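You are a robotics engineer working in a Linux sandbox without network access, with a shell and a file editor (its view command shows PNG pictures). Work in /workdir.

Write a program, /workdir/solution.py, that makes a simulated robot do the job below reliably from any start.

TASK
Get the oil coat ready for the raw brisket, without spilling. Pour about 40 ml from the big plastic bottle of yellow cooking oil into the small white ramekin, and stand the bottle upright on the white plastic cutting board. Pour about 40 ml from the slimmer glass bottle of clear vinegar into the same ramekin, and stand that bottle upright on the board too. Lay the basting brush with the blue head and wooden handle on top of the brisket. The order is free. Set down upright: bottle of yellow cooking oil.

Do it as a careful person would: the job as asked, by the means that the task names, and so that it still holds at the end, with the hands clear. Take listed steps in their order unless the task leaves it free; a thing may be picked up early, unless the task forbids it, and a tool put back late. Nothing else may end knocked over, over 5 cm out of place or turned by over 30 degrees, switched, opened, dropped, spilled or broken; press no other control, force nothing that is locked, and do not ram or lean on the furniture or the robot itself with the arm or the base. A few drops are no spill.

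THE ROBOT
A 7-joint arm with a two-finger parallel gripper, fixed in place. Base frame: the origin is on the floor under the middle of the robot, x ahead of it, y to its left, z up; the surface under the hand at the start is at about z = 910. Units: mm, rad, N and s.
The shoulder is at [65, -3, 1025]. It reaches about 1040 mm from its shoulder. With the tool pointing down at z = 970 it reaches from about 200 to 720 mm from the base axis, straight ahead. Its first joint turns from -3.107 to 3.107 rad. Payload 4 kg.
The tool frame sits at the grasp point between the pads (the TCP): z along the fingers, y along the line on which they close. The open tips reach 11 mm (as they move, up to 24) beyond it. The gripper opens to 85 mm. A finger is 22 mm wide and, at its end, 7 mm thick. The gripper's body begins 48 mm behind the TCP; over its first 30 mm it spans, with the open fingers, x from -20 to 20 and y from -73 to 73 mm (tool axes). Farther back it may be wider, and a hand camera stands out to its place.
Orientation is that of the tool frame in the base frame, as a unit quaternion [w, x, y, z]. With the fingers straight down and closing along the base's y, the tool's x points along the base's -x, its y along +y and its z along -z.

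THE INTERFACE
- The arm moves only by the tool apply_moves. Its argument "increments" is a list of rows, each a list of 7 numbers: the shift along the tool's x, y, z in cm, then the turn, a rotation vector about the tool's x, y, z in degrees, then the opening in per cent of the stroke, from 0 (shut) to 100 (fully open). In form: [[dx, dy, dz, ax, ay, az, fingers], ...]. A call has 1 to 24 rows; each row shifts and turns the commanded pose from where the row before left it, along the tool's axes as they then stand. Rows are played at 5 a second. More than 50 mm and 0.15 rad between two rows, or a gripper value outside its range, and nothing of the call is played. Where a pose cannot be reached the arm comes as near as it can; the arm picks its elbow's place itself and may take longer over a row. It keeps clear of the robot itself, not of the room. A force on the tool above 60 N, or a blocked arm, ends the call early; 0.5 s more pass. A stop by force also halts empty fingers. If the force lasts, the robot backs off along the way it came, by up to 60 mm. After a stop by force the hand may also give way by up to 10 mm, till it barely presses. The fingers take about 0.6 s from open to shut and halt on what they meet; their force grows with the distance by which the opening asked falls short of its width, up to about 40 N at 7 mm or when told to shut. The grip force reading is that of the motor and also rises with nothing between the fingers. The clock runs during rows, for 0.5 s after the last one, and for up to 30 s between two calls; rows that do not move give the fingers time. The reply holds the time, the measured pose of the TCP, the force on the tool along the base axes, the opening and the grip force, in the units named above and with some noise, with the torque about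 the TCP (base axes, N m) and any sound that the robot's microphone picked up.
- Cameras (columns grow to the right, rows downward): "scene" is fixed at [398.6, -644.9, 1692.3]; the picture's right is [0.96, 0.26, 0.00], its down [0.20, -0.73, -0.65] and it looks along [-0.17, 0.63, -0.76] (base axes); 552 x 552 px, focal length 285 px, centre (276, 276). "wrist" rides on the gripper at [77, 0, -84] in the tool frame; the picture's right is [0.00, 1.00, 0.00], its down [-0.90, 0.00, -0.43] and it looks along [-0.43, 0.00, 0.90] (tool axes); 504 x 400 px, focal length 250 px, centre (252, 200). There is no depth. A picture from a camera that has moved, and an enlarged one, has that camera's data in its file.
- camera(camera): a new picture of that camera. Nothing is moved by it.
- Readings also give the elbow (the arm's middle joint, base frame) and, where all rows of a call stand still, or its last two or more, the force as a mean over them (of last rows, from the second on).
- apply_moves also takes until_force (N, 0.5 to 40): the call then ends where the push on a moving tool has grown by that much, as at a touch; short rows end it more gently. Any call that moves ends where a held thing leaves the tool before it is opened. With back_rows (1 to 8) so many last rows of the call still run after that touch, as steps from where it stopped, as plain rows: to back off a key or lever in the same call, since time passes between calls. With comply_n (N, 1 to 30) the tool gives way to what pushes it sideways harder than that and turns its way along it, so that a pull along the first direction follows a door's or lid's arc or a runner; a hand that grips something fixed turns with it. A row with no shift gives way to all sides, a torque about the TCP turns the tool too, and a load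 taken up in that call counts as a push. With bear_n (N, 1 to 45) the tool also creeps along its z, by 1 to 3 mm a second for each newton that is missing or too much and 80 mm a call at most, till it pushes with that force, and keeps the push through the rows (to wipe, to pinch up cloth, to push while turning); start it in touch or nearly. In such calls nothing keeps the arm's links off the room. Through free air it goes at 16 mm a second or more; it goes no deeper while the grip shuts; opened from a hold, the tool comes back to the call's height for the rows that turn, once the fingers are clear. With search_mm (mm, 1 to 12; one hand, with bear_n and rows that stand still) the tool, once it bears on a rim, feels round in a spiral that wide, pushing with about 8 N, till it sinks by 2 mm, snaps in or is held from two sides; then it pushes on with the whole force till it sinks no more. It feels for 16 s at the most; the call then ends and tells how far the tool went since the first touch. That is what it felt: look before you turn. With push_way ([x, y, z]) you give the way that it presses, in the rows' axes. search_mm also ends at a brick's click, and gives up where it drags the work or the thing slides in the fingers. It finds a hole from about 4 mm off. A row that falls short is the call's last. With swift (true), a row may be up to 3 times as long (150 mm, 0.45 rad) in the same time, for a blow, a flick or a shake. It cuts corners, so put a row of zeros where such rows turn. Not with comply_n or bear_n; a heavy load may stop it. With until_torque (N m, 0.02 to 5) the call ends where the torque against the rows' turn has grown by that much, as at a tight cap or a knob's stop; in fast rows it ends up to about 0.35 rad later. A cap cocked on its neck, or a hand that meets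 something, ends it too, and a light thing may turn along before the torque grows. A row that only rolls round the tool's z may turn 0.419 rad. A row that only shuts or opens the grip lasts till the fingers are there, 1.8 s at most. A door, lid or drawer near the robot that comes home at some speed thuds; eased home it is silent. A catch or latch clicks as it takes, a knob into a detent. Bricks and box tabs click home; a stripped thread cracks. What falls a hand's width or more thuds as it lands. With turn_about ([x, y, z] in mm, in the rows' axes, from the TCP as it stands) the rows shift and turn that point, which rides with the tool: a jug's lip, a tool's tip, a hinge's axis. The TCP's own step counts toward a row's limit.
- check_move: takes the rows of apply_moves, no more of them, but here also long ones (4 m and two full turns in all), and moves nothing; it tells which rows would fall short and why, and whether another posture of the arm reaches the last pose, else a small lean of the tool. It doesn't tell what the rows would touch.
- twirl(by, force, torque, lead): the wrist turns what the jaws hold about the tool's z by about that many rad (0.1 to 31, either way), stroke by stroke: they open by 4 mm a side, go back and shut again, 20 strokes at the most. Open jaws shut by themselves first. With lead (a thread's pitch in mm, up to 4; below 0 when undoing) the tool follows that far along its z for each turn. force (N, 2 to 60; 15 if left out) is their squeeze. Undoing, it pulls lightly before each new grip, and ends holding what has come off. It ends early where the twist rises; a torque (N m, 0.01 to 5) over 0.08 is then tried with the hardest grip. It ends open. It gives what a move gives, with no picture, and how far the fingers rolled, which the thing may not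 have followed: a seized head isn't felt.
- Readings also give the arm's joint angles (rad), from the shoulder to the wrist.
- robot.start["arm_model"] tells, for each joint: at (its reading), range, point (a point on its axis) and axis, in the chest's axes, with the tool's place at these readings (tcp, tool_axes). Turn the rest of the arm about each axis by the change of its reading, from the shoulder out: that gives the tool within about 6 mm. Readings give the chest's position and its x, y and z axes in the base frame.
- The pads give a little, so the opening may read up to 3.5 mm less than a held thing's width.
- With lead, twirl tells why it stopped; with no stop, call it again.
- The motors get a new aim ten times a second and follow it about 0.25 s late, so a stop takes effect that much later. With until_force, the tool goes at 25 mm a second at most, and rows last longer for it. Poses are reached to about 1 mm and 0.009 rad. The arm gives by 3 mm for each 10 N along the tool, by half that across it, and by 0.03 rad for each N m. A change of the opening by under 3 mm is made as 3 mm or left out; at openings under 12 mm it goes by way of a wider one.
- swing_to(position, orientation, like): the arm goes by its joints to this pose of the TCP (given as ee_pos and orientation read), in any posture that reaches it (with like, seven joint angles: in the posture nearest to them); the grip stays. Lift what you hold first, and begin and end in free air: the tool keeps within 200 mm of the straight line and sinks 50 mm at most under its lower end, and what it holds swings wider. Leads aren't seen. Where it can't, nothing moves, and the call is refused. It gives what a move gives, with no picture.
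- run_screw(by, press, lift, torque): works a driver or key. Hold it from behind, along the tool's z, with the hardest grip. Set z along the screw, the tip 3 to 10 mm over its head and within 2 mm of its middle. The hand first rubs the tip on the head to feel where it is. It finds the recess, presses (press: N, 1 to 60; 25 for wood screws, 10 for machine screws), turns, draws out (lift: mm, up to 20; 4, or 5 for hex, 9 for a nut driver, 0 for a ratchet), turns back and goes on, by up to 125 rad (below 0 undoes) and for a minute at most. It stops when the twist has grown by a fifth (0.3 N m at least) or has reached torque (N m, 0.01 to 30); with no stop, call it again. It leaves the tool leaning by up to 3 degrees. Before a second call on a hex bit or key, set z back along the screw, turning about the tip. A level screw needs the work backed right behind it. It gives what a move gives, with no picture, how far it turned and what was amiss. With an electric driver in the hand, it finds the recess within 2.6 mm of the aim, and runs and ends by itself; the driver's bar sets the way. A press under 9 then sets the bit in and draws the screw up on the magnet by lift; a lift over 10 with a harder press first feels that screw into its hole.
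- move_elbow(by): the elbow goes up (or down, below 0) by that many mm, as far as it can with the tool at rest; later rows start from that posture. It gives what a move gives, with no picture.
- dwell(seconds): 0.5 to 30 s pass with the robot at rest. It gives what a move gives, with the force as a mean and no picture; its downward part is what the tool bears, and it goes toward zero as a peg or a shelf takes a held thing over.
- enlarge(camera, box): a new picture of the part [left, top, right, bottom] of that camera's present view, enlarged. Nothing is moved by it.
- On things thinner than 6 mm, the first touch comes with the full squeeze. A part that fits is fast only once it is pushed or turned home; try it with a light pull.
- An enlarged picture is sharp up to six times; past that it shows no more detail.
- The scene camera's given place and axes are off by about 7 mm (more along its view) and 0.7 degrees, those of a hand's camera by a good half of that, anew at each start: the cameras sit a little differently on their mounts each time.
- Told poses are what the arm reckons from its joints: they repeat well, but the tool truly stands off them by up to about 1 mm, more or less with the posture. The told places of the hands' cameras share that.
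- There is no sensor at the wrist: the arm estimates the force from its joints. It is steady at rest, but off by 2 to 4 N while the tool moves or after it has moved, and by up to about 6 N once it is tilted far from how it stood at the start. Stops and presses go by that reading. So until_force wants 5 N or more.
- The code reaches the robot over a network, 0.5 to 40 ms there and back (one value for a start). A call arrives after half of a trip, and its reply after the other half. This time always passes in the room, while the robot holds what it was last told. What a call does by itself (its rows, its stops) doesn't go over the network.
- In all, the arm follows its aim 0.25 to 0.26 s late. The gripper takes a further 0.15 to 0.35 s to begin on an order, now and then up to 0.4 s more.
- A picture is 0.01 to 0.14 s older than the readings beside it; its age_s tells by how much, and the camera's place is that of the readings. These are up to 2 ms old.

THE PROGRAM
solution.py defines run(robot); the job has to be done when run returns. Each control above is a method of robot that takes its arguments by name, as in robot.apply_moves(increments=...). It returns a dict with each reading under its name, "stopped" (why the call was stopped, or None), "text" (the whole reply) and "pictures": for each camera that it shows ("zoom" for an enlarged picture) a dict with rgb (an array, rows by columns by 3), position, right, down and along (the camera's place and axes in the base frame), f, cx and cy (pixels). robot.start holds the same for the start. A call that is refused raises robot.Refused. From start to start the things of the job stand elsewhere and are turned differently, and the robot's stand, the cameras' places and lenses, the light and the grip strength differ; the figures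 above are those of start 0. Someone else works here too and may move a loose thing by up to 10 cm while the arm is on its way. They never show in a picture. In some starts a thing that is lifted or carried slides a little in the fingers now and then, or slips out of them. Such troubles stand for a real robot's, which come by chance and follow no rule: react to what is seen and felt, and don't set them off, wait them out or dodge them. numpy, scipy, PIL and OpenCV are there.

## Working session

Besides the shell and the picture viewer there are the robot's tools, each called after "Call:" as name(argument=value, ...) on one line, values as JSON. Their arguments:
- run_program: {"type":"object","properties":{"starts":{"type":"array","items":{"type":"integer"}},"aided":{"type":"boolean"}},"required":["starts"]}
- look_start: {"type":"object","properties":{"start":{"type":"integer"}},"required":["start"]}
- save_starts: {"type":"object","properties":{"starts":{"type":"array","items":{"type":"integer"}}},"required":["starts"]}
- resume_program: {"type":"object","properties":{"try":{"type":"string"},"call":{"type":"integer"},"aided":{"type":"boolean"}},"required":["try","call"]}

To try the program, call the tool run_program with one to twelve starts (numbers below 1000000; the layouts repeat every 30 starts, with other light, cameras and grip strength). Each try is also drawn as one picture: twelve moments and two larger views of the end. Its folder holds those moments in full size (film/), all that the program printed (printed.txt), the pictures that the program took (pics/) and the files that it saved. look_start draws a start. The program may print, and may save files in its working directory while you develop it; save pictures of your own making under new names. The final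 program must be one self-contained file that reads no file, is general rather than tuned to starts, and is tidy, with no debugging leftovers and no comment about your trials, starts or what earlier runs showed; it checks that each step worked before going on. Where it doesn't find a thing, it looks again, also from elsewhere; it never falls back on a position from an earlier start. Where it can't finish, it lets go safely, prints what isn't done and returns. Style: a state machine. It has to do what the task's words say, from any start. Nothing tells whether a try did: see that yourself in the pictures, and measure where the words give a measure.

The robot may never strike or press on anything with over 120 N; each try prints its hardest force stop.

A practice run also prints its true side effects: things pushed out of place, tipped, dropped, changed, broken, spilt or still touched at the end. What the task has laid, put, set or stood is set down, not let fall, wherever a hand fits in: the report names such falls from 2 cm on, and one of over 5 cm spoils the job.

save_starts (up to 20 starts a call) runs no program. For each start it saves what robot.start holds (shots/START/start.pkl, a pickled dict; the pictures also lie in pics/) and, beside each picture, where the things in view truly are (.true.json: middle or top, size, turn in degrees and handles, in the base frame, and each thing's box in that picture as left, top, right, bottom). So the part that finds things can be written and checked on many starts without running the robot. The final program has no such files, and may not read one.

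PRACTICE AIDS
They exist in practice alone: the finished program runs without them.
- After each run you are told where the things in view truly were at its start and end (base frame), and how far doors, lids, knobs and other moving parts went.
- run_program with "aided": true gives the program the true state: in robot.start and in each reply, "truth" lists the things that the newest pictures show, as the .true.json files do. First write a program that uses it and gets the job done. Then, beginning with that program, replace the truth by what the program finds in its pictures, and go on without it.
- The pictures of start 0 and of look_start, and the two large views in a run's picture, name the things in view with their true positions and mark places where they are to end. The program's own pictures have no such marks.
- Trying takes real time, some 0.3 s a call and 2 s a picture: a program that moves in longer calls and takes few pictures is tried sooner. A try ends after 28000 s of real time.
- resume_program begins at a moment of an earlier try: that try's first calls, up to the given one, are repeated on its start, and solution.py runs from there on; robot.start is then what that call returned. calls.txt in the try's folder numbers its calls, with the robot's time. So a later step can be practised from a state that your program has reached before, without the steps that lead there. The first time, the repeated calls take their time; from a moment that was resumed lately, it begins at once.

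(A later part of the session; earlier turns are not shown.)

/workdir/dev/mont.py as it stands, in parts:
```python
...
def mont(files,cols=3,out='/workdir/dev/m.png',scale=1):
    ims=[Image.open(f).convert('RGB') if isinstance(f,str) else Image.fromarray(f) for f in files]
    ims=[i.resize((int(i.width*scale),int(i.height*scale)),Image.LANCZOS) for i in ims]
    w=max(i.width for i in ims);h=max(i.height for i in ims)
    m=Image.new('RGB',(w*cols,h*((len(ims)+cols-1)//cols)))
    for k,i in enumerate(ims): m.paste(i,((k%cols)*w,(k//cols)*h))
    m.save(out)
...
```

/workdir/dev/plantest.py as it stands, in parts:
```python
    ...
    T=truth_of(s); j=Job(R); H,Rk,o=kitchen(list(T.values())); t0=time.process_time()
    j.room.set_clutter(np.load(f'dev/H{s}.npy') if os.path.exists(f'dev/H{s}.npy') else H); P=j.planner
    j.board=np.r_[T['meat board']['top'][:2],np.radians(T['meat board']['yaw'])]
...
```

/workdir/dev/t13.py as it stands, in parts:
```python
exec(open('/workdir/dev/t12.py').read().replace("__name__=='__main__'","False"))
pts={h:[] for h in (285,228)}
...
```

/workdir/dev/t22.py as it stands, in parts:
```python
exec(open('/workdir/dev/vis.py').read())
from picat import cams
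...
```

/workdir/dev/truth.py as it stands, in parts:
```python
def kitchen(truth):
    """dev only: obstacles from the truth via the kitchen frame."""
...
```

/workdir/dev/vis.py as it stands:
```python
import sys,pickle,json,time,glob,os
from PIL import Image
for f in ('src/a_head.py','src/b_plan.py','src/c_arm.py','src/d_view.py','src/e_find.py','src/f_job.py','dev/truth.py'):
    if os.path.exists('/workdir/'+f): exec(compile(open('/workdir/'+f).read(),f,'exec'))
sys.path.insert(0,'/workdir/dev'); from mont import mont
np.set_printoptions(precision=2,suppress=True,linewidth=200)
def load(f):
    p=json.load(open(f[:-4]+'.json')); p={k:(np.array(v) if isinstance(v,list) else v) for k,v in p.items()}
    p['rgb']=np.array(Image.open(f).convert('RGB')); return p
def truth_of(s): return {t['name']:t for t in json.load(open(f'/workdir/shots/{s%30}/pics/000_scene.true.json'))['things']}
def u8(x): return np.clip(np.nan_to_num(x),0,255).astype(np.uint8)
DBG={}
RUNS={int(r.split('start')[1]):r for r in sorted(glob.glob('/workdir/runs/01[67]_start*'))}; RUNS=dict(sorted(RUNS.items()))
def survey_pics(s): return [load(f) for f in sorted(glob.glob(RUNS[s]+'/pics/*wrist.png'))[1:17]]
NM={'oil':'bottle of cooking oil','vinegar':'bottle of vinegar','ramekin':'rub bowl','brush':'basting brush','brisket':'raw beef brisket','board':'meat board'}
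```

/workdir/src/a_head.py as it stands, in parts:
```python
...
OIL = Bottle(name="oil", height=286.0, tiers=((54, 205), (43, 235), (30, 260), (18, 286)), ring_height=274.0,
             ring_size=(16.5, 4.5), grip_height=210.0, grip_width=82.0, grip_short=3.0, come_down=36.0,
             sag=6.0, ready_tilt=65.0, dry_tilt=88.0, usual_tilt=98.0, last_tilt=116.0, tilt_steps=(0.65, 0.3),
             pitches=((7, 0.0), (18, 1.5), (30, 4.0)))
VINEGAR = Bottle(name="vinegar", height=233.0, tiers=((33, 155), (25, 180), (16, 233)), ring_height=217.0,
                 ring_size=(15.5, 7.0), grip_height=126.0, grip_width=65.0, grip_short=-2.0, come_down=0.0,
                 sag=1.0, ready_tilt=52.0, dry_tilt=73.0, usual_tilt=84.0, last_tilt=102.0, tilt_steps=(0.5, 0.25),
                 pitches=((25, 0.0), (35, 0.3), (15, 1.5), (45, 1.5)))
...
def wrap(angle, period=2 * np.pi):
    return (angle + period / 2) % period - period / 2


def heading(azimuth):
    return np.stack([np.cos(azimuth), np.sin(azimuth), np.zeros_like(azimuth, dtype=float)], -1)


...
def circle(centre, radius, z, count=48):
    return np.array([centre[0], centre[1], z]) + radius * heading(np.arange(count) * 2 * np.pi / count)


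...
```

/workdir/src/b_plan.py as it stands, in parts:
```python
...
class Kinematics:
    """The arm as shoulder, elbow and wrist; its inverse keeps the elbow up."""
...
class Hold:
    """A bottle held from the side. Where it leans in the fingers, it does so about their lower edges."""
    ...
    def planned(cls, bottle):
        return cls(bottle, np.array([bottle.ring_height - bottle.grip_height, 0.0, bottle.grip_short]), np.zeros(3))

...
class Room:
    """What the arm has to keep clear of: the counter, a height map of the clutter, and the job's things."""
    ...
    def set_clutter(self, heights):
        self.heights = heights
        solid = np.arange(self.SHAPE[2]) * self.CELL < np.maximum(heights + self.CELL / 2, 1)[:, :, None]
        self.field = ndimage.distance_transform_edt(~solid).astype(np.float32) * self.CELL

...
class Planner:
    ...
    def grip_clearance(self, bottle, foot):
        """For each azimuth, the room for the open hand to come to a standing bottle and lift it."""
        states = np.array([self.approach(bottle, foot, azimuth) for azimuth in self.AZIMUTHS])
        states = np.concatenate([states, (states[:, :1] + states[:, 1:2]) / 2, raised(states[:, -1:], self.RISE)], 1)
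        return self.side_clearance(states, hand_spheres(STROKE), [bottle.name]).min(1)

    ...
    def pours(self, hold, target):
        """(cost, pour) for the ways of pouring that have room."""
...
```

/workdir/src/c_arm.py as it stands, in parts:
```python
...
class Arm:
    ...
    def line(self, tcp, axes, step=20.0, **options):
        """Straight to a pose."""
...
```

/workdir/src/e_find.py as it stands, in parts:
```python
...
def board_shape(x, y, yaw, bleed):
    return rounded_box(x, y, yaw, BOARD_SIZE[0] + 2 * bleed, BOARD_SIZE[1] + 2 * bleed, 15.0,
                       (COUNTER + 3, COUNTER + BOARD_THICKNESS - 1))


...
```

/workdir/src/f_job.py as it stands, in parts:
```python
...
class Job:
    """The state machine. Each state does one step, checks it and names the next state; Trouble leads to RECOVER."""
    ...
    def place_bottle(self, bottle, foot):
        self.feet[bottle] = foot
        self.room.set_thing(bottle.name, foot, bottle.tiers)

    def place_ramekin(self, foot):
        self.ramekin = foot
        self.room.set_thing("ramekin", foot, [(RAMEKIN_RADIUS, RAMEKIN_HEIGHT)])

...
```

```bash
cd /workdir; ls dev/H*.npy | tr '\n' ' '; cat dev/truth.py; (python3 dev/plantest.py $(seq 0 14) > /tmp/p1.txt 2>&1 & python3 dev/plantest.py $(seq 15 29) > /tmp/p2.txt 2>&1; wait); cat /tmp/p1.txt /tmp/p2.txt | sed 's/\.\]/]/g' | cut -c1-230
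```

```text
dev/H1.npy dev/H10.npy dev/H15.npy dev/H16.npy dev/H2.npy dev/H20.npy dev/H21.npy dev/H23.npy dev/H28.npy dev/H4.npy dev/H7.npy def kitchen(truth):
    """dev only: obstacles from the truth via the kitchen frame."""
    T={t['name']:t for t in truth}
    b=T['meat board']; a=np.radians(b['yaw']-90); Rk=turn(2,a)[:2,:2]; o=np.array(b['top'][:2])-Rk@[400,490]
    gx,gy=np.meshgrid(np.arange(Room.SHAPE[0])*10+Room.CORNER[0],np.arange(Room.SHAPE[1])*10+Room.CORNER[1],indexing='ij')
    K=(np.stack([gx,gy],-1)-o)@Rk; H=np.zeros(gx.shape)
    for x,y,r,h in ((550,-40,36,158),(748,-84,42,137),(792,120,60,300),(792,120,20,358),(792,120,97,20),(611,75,65,46),(50,750,30,160),(467,32,18,12),(740,397,60,30),(560,-225,100,45),(440,-200,60,40),(732,-770,30,330)):
        H[np.hypot(K[...,0]-x,K[...,1]-y)<r]=np.maximum(h,H[np.hypot(K[...,0]-x,K[...,1]-y)<r])
    m=(abs(K[...,0]-517)<195)&(abs(K[...,1]+228)<130); H[m]=np.maximum(H[m],18)
    m=(abs(K[...,0]-400)<130)&(abs(K[...,1]-490)<190); H[m]=11
    H[K[...,1]>930]=500
    return H,Rk,o
0 | oil sw1 az75 g34 P(az-45 p7 s1 h112 g30 L3 z288) S[446. 596] L3 | vin sw1 az95 g34 P(az120 p35 s1 h100 g28 L2 z168) S[333. 426] L1 | brush sw2 lean0/0 sw2  5
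1 | oil sw1 az15 g35 P(az-110 p7 s-1 h112 g31 L3 z337) S[400. 596] L3 | vin sw1 az-70 g71 P(az-90 p25 s1 h100 g28 L2 z165) S[333. 426] L2 | brush sw2 lean15/0 sw2  5
2 | oil sw1 az55 g11 NOPOUR OPEN 5
3 | oil sw1 az60 g62 P(az65 p7 s1 h112 g31 L2 z330) S[400. 596] L2 | vin sw1 az-30 g49 P(az-25 p25 s1 h100 g28 L1 z156) S[333. 426] L2 | brush sw2 lean15/0 sw2  5
4 | oil sw1 az110 g23 P(az110 p7 s1 h112 g31 L3 z339) S[400. 596] L3 | vin sw2 az120 g34 P(az115 p25 s1 h100 g28 L1 z156) S[333. 426] L2 | brush sw2 lean0/0 sw2  5
5 | oil sw1 az60 g49 P(az70 p7 s1 h100 g14 L3 z326) S[400. 596] L4 | vin sw1 az90 g34 P(az75 p25 s1 h100 g27 L2 z172) S[333. 426] L2 | brush sw2 lean0/0 sw2  5
6 | oil sw1 az60 g49 P(az70 p7 s1 h124 g13 L3 z306) S[400. 596] L3 | vin sw1 az90 g34 P(az80 p25 s1 h100 g26 L1 z156) S[333. 426] L2 | brush sw2 lean0/0 sw2  6
7 | oil sw1 az60 g40 P(az70 p7 s1 h100 g14 L4 z302) S[400. 596] L3 | vin sw1 az85 g29 P(az75 p25 s1 h100 g27 L2 z172) S[333. 426] L2 | brush sw2 lean0/0 sw2  5
8 | oil sw1 az70 g37 P(az-40 p7 s1 h100 g17 L4 z359) S[400. 596] L4 | vin sw1 az95 g33 P(az130 p35 s1 h100 g28 L2 z219) S[333. 426] L2 | brush sw2 lean0/0 sw2  4
9 | oil sw1 az85 g41 P(az70 p7 s1 h112 g31 L4 z309) S[446. 543] L3 | vin sw1 az95 g34 P(az75 p25 s1 h100 g28 L1 z156) S[333. 426] L2 | brush sw2 lean15/0 sw2  6
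10 | oil sw1 az15 g48 P(az-85 p7 s1 h112 g29 L2 z334) S[400. 596] L2 | vin sw1 az-55 g77 P(az-80 p25 s1 h100 g28 L2 z172) S[333. 426] L2 | brush sw2 lean0/0 sw2  4
11 | vin sw2 az30 g25 S[400. 617] L2 | brush sw1 lean0/0 sw2 OPEN 2
12 | oil sw1 az60 g56 P(az75 p7 s1 h112 g31 L4 z288) S[354. 596] L2 | vin sw2 az90 g34 P(az75 p25 s1 h100 g28 L1 z156) S[333. 426] L2 | brush sw2 lean15/0 sw2  5
13 | oil sw1 az60 g51 P(az80 p7 s1 h112 g31 L3 z288) S[354. 596] L2 | vin sw1 az-25 g41 P(az-15 p25 s1 h100 g28 L1 z156) S[333. 426] L2 | brush sw2 lean15/0 sw2  4
14 | oil sw1 az45 g14 P(az60 p7 s1 h112 g31 L2 z253) S[400. 596] L2 | vin sw1 az-30 g49 P(az-30 p25 s1 h100 g28 L1 z156) S[333. 426] L2 | brush sw2 lean15/0 sw2  3
15 | oil sw1 az65 g26 P(az45 p7 s-1 h124 g10 L4 z310) S[400. 596] L3 | brush sw1 lean0/0 sw2 OPEN 10
16 | oil sw1 az70 g37 P(az110 p18 s-1 h124 g9 L2 z270) S[400. 596] L2 | vin sw1 az100 g35 P(az135 p35 s1 h100 g28 L2 z212) S[333. 363] L2 | brush sw2 lean15/0 sw2  4
17 | oil sw1 az15 g43 P(az20 p7 s1 h112 g31 L4 z295) S[400. 596] L2 | vin sw1 az-70 g78 P(az-65 p25 s1 h100 g28 L1 z156) S[333. 426] L2 | brush sw2 lean15/0 sw2  5
18 | oil sw1 az60 g62 P(az70 p7 s1 h112 g31 L2 z309) S[446. 543] L3 | vin sw1 az-25 g39 P(az-20 p25 s1 h100 g28 L1 z156) S[333. 617] L3 | brush sw2 lean15/0 sw2  4
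19 | vin sw2 az-30 g13 S[467. 617] L2 | brush sw2 lean0/0 sw2 OPEN 2
20 | oil sw1 az90 g25 P(az75 p7 s1 h112 g31 L3 z349) S[446. 437] L3 | vin sw1 az95 g34 P(az80 p25 s1 h100 g28 L1 z156) S[333. 363] L2 | brush sw2 lean15/0 sw2  10
21 | oil sw1 az95 g56 P(az110 p7 s1 h112 g24 L2 z296) S[400. 596] L2 | vin sw1 az-15 g40 P(az-45 p25 s1 h100 g28 L1 z156) S[333. 490] L2 | brush sw1 lean15/0 sw2  5
22 | oil sw1 az70 g37 S[400. 596] L2 | vin sw1 az100 g16 S[333. 426] L2 | oil sw1 az120 g56 P(az-50 p7 s1 h112 g31 L3 z304) S[446. 596] L2 | vin sw1 az130 g39 P(az135 p35 s1 h100 g26 L2 z215) S[333. 426] L2 | brush sw1 lean0/0 sw2
23 | oil sw1 az60 g64 P(az75 p7 s1 h112 g31 L3 z300) S[400. 543] L3 | vin sw1 az100 g34 P(az75 p25 s1 h100 g28 L1 z156) S[333. 363] L1 | brush sw2 lean0/0 sw2  6
24 | oil sw1 az60 g42 P(az75 p7 s1 h100 g19 L5 z298) S[400. 596] L2 | vin sw1 az85 g34 P(az80 p25 s1 h100 g28 L1 z156) S[333. 426] L2 | brush sw2 lean0/0 sw2  5
25 | oil sw1 az60 g60 P(az75 p7 s1 h112 g31 L3 z300) S[354. 596] L2 | vin sw1 az-25 g41 P(az-15 p25 s1 h100 g28 L1 z156) S[333. 426] L2 | brush sw2 lean15/0 sw2  5
26 | oil sw1 az15 g49 P(az15 p7 s1 h112 g31 L2 z300) S[400. 596] L2 | vin sw1 az-65 g58 P(az-75 p25 s1 h100 g28 L1 z156) S[333. 426] L2 | brush sw2 lean0/0 sw2  5
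27 | oil sw1 az80 g29 P(az70 p7 s1 h112 g31 L2 z261) S[446. 543] L2 | vin sw1 az-30 g29 P(az-25 p25 s1 h100 g28 L1 z156) S[400. 363] L1 | brush sw2 lean0/0 sw2  4
28 | oil sw1 az-55 g22 P(az-75 p7 s-1 h112 g31 L2 z296) S[400. 596] L2 | vin sw1 az-50 g73 P(az-35 p25 s1 h100 g28 L1 z156) S[333. 426] L2 | brush sw2 lean15/0 sw2  4
29 | oil sw1 az60 g51 P(az80 p7 s1 h112 g31 L4 z304) S[446. 543] L2 | vin sw1 az95 g34 P(az80 p25 s1 h100 g28 L1 z156) S[333. 426] L2 | brush sw2 lean15/0 sw2  7
```

```bash
cd /workdir; cat > dev/lay.py <<'P'
exec(open('/workdir/dev/vis.py').read())
st=pickle.load(open('/workdir/shots/0/start.pkl','rb')); kin=Kinematics(st)
class R: start=st
def setup(s,mapped=True):
    T=truth_of(s); j=Job(R); H,Rk,o=kitchen(list(T.values()))
    j.room.set_clutter(np.load(f'dev/H{s}.npy') if mapped and os.path.exists(f'dev/H{s}.npy') else H)
    j.board=np.r_[T['meat board']['top'][:2],np.radians(T['meat board']['yaw'])]
    j.place_ramekin(np.r_[T['rub bowl']['centre'][:2],910.])
    for b in (OIL,VINEGAR): j.place_bottle(b,np.r_[T[NM[b.name]]['centre'][:2],910.])
    j.faces=np.radians(T[NM['oil']]['yaw']); tb=T.get(NM['brush'])
    j.brush=np.r_[tb['centre'][:2],np.radians(tb['yaw'])] if tb else np.r_[Rk@[550,300]+o,j.board[2]]
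    j.brisket=(np.r_[Rk@[541,-225]+o,j.board[2]-np.radians(111)],955.); j.mapped=True
    return j,Rk,o
def draw(j,s,k=0.42):
    H=j.room.heights; im=cv2.applyColorMap(u8(H*0.7),cv2.COLORMAP_JET)[...,::-1].copy(); im[H<=0]=40
    im=cv2.resize(im,None,fx=10*k,fy=10*k,interpolation=cv2.INTER_NEAREST)
    P=lambda p:tuple(np.int32((np.array(p[:2])-Room.CORNER[:2]+5)[::-1]*k).tolist())
    for b,c in ((OIL,(255,255,0)),(VINEGAR,(0,255,255))): cv2.circle(im,P(j.feet[b]),int(b.tiers[0][0]*k),c,2)
    for a in range(4): cv2.line(im,P(j.feet[OIL]),P(j.feet[OIL]+90*heading(j.faces+a*np.pi/2)),(255,255,0),1)
    cv2.circle(im,P(j.ramekin),int(44*k),(255,255,255),2); cv2.circle(im,P(kin.shoulder),int(52*k),(255,0,0),2); cv2.circle(im,P(Room.MAST[0]),int(32*k),(255,0,255),2)
    cv2.polylines(im,[np.int32([P(p) for p in board_shape(*j.board,0)[:24]])],True,(200,200,200),1)
    cv2.line(im,P(j.brush[:2]-103*heading(j.brush[2])[:2]),P(j.brush[:2]+103*heading(j.brush[2])[:2]),(80,80,255),2)
    im=np.ascontiguousarray(im[::-1,::-1][40:520]); cv2.putText(im,str(s),(5,25),0,0.8,(255,255,255),2); return im
if __name__=='__main__' and sys.argv[0].endswith('lay.py'):
    mont([draw(setup(int(s))[0],s) for s in sys.argv[1:]],2,scale=1)
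P
python3 dev/lay.py 2 11 15 19
```

```text
(no output)
```

View /workdir/dev/m.png

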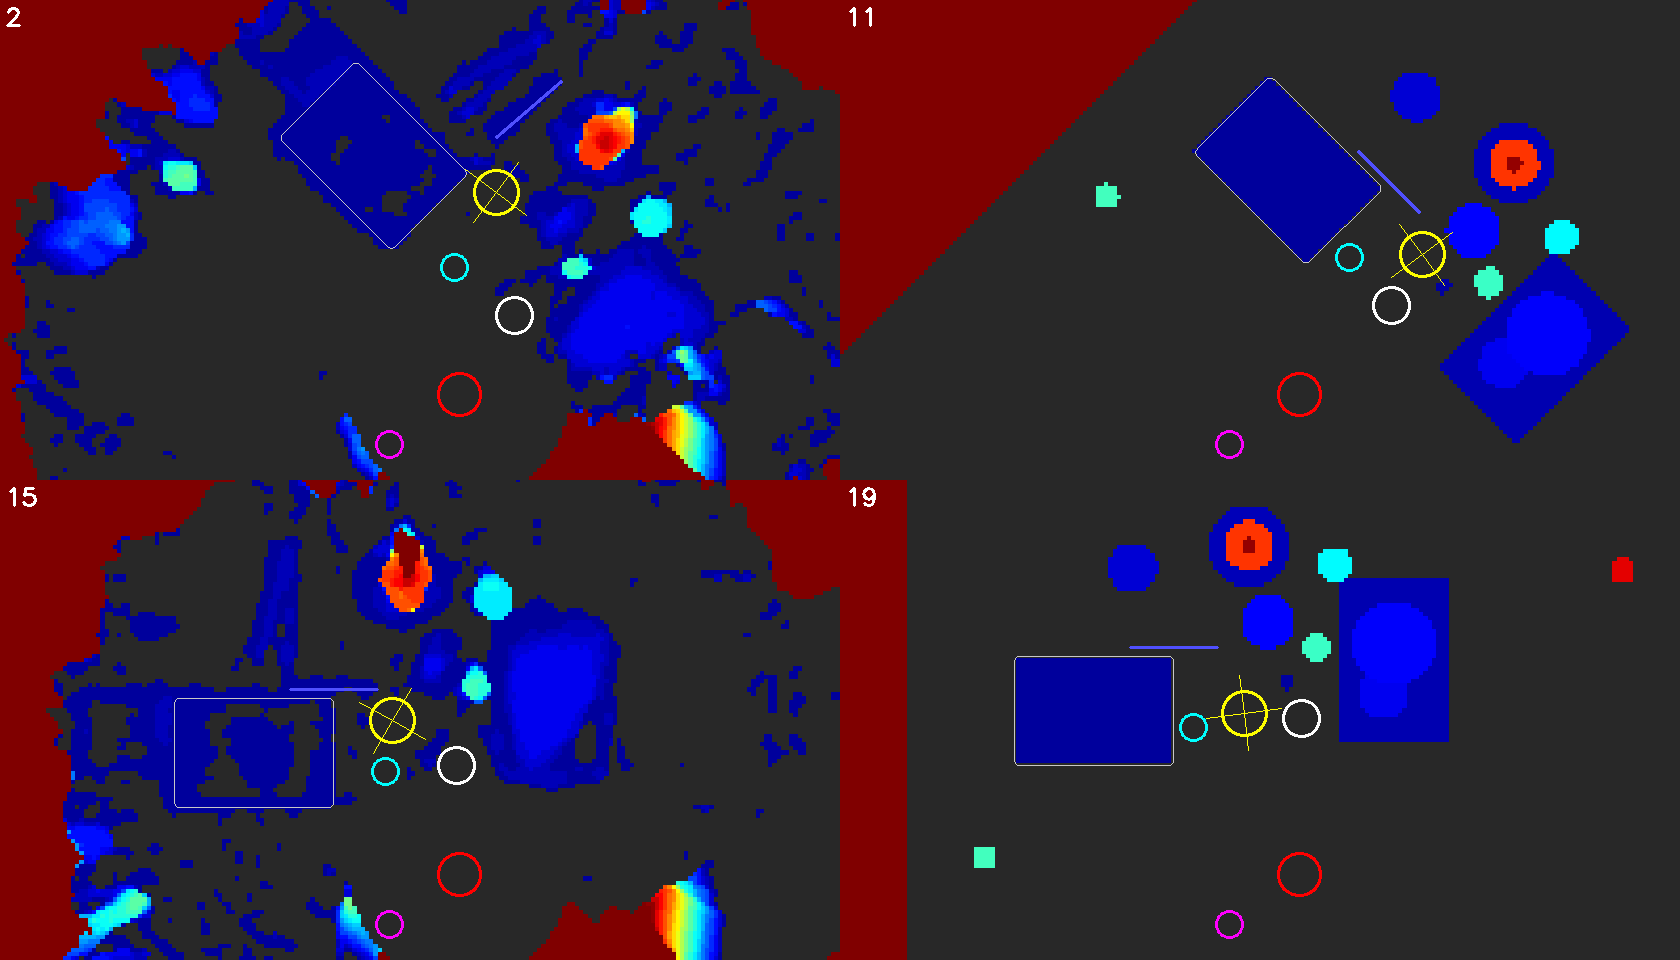

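```bash
cd /workdir; cat > dev/t23.py <<'P'
exec(open('/workdir/dev/lay.py').read())
for s in (11,19,2,15):
    j,Rk,o=setup(s); P=j.planner; print('==',s,'oil',j.feet[OIL],'faces',np.degrees(j.faces).round(),'vin',j.feet[VINEGAR],'ram',j.ramekin)
    for rem in (0,1):
        if rem: del j.room.things['vinegar']
        g=P.grip_clearance(OIL,j.feet[OIL]); print(' oil grips',[(int(round(np.degrees(a))),int(x),int(np.degrees(wrap(a-j.faces,np.pi/2)))) for a,x in zip(P.AZIMUTHS,g) if x>0])
        ps=P.pours(Hold.planned(OIL),j.ramekin); print(' oil pours',len(ps),[(round(c,1),round(np.degrees(p.azimuth)),round(np.degrees(p.pitch)),p.side,p.height) for c,p in sorted(ps,key=lambda x:x[0])[:6]])
    j,Rk,o=setup(s); P=j.planner
    for rem in (0,1):
        if rem: del j.room.things['oil']
        g=P.grip_clearance(VINEGAR,j.feet[VINEGAR]); print(' vin grips',[(int(round(np.degrees(a))),int(x)) for a,x in zip(P.AZIMUTHS,g) if x>0])
P
python3 dev/t23.py
```

```text
== 11 oil [ 393. -291.  910.] faces -144.0 vin [ 387. -118.  910.] ram [ 273. -218.  910.]
 oil grips [(-5, 28, -40), (0, 60, -36), (5, 64, -31), (10, 55, -26), (15, 35, -20), (20, 15, -15)]
 oil pours 5 [(np.float64(3.9), 20, 7, 1, 100.0), (np.float64(4.3), 20, 7, 1, 112.0), (np.float64(4.9), 20, 7, 1, 124.0), (np.float64(8.9), -15, 18, -1, 124.0), (np.float64(9.6), -20, 30, -1, 124.0)]
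 oil grips [(-105, 3, 38), (-100, 24, 44), (-95, 44, -41), (-90, 63, -36), (-85, 79, -31), (-80, 46, -26), (-75, 13, -21), (-5, 28, -40), (0, 60, -36), (5, 64, -31), (10, 55, -26), (15, 35, -20), (20, 15, -15)]
 oil pours 82 [(np.float64(1.6), -95, 7, 1, 112.0), (np.float64(1.6), -90, 7, 1, 112.0), (np.float64(1.6), -105, 7, 1, 112.0), (np.float64(1.6), -100, 7, 1, 112.0), (np.float64(1.7), -110, 7, 1, 100.0), (np.float64(1.7), -105, 7, 1, 100.0)]
 vin grips [(-75, 11), (-70, 24), (30, 25), (35, 12)]
 vin grips [(-75, 11), (-70, 24), (30, 25), (35, 12)]
== 19 oil [444. 133. 910.] faces -173.0 vin [411. 254. 910.] ram [432.  -5. 910.]
 oil grips [(60, 30, -36), (65, 46, -31), (70, 30, -27), (75, 14, -22)]
 oil pours 144 [(np.float64(1.6), -65, 7, -1, 112.0), (np.float64(1.6), -35, 7, 1, 112.0), (np.float64(1.6), -70, 7, -1, 112.0), (np.float64(1.6), 70, 7, 1, 112.0), (np.float64(1.6), 65, 7, 1, 112.0), (np.float64(1.7), -75, 7, -1, 100.0)]
 oil grips [(-40, 2, 43), (60, 30, -36), (65, 46, -31), (70, 30, -27), (75, 14, -22)]
 oil pours 155 [(np.float64(1.6), -65, 7, -1, 112.0), (np.float64(1.6), -35, 7, 1, 112.0), (np.float64(1.6), -70, 7, -1, 112.0), (np.float64(1.6), 70, 7, 1, 112.0), (np.float64(1.6), 65, 7, 1, 112.0), (np.float64(1.7), -40, 7, 1, 112.0)]
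 vin grips [(-30, 13), (-25, 2)]
 vin grips [(-30, 13), (-25, 2), (75, 19), (80, 37), (85, 34), (90, 32), (95, 32), (100, 20)]
== 2 oil [542. -86. 910.] faces 53.0 vin [364.  12. 910.] ram [ 249. -130.  910.]
 oil grips [(-75, 21, -38), (-70, 45, -32), (-65, 33, -27), (-60, 18, -22), (-55, 5, -18), (20, 25, -32), (25, 42, -27), (30, 27, -23), (35, 14, -18), (40, 6, -13), (45, 4, -7), (50, 5, -2), (55, 11, 2)]
 oil pours 1 [(np.float64(10.5), -5, 30, -1, 124.0)]
 oil grips [(-75, 21, -38), (-70, 45, -32), (-65, 68, -27), (-60, 71, -22), (-55, 57, -18), (-50, 49, -13), (-45, 48, -7), (-40, 23, -2), (20, 25, -32), (25, 42, -27), (30, 27, -23), (35, 14, -18), (40, 6, -13), (45, 4, -7), (50, 5, -2), (55, 11, 2)]
 oil pours 70 [(np.float64(1.6), -95, 7, 1, 112.0), (np.float64(1.6), -90, 7, 1, 112.0), (np.float64(1.6), -85, 7, 1, 112.0), (np.float64(1.6), -80, 7, 1, 112.0), (np.float64(1.7), -95, 7, 1, 100.0), (np.float64(1.7), -90, 7, 1, 100.0)]
 vin grips []
 vin grips []
== 15 oil [426. 161. 910.] faces 60.0 vin [306. 176. 910.] ram [321.   9. 910.]
 oil grips [(65, 26, 5), (70, 30, 10), (75, 24, 15), (80, 8, 20)]
 oil pours 5 [(np.float64(5.1), 40, 7, -1, 124.0), (np.float64(5.1), 45, 7, -1, 124.0), (np.float64(5.7), 40, 18, -1, 124.0), (np.float64(8.1), 35, 30, -1, 124.0), (np.float64(11.1), 40, 30, -1, 124.0)]
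 oil grips [(65, 27, 5), (70, 39, 10), (75, 24, 15), (80, 8, 20)]
 oil pours 71 [(np.float64(1.7), -50, 7, 1, 112.0), (np.float64(1.7), -55, 7, 1, 112.0), (np.float64(1.8), -50, 7, 1, 100.0), (np.float64(1.8), -60, 7, 1, 112.0), (np.float64(1.9), -55, 7, 1, 100.0), (np.float64(2.0), -60, 7, 1, 100.0)]
 vin grips []
 vin grips []
```

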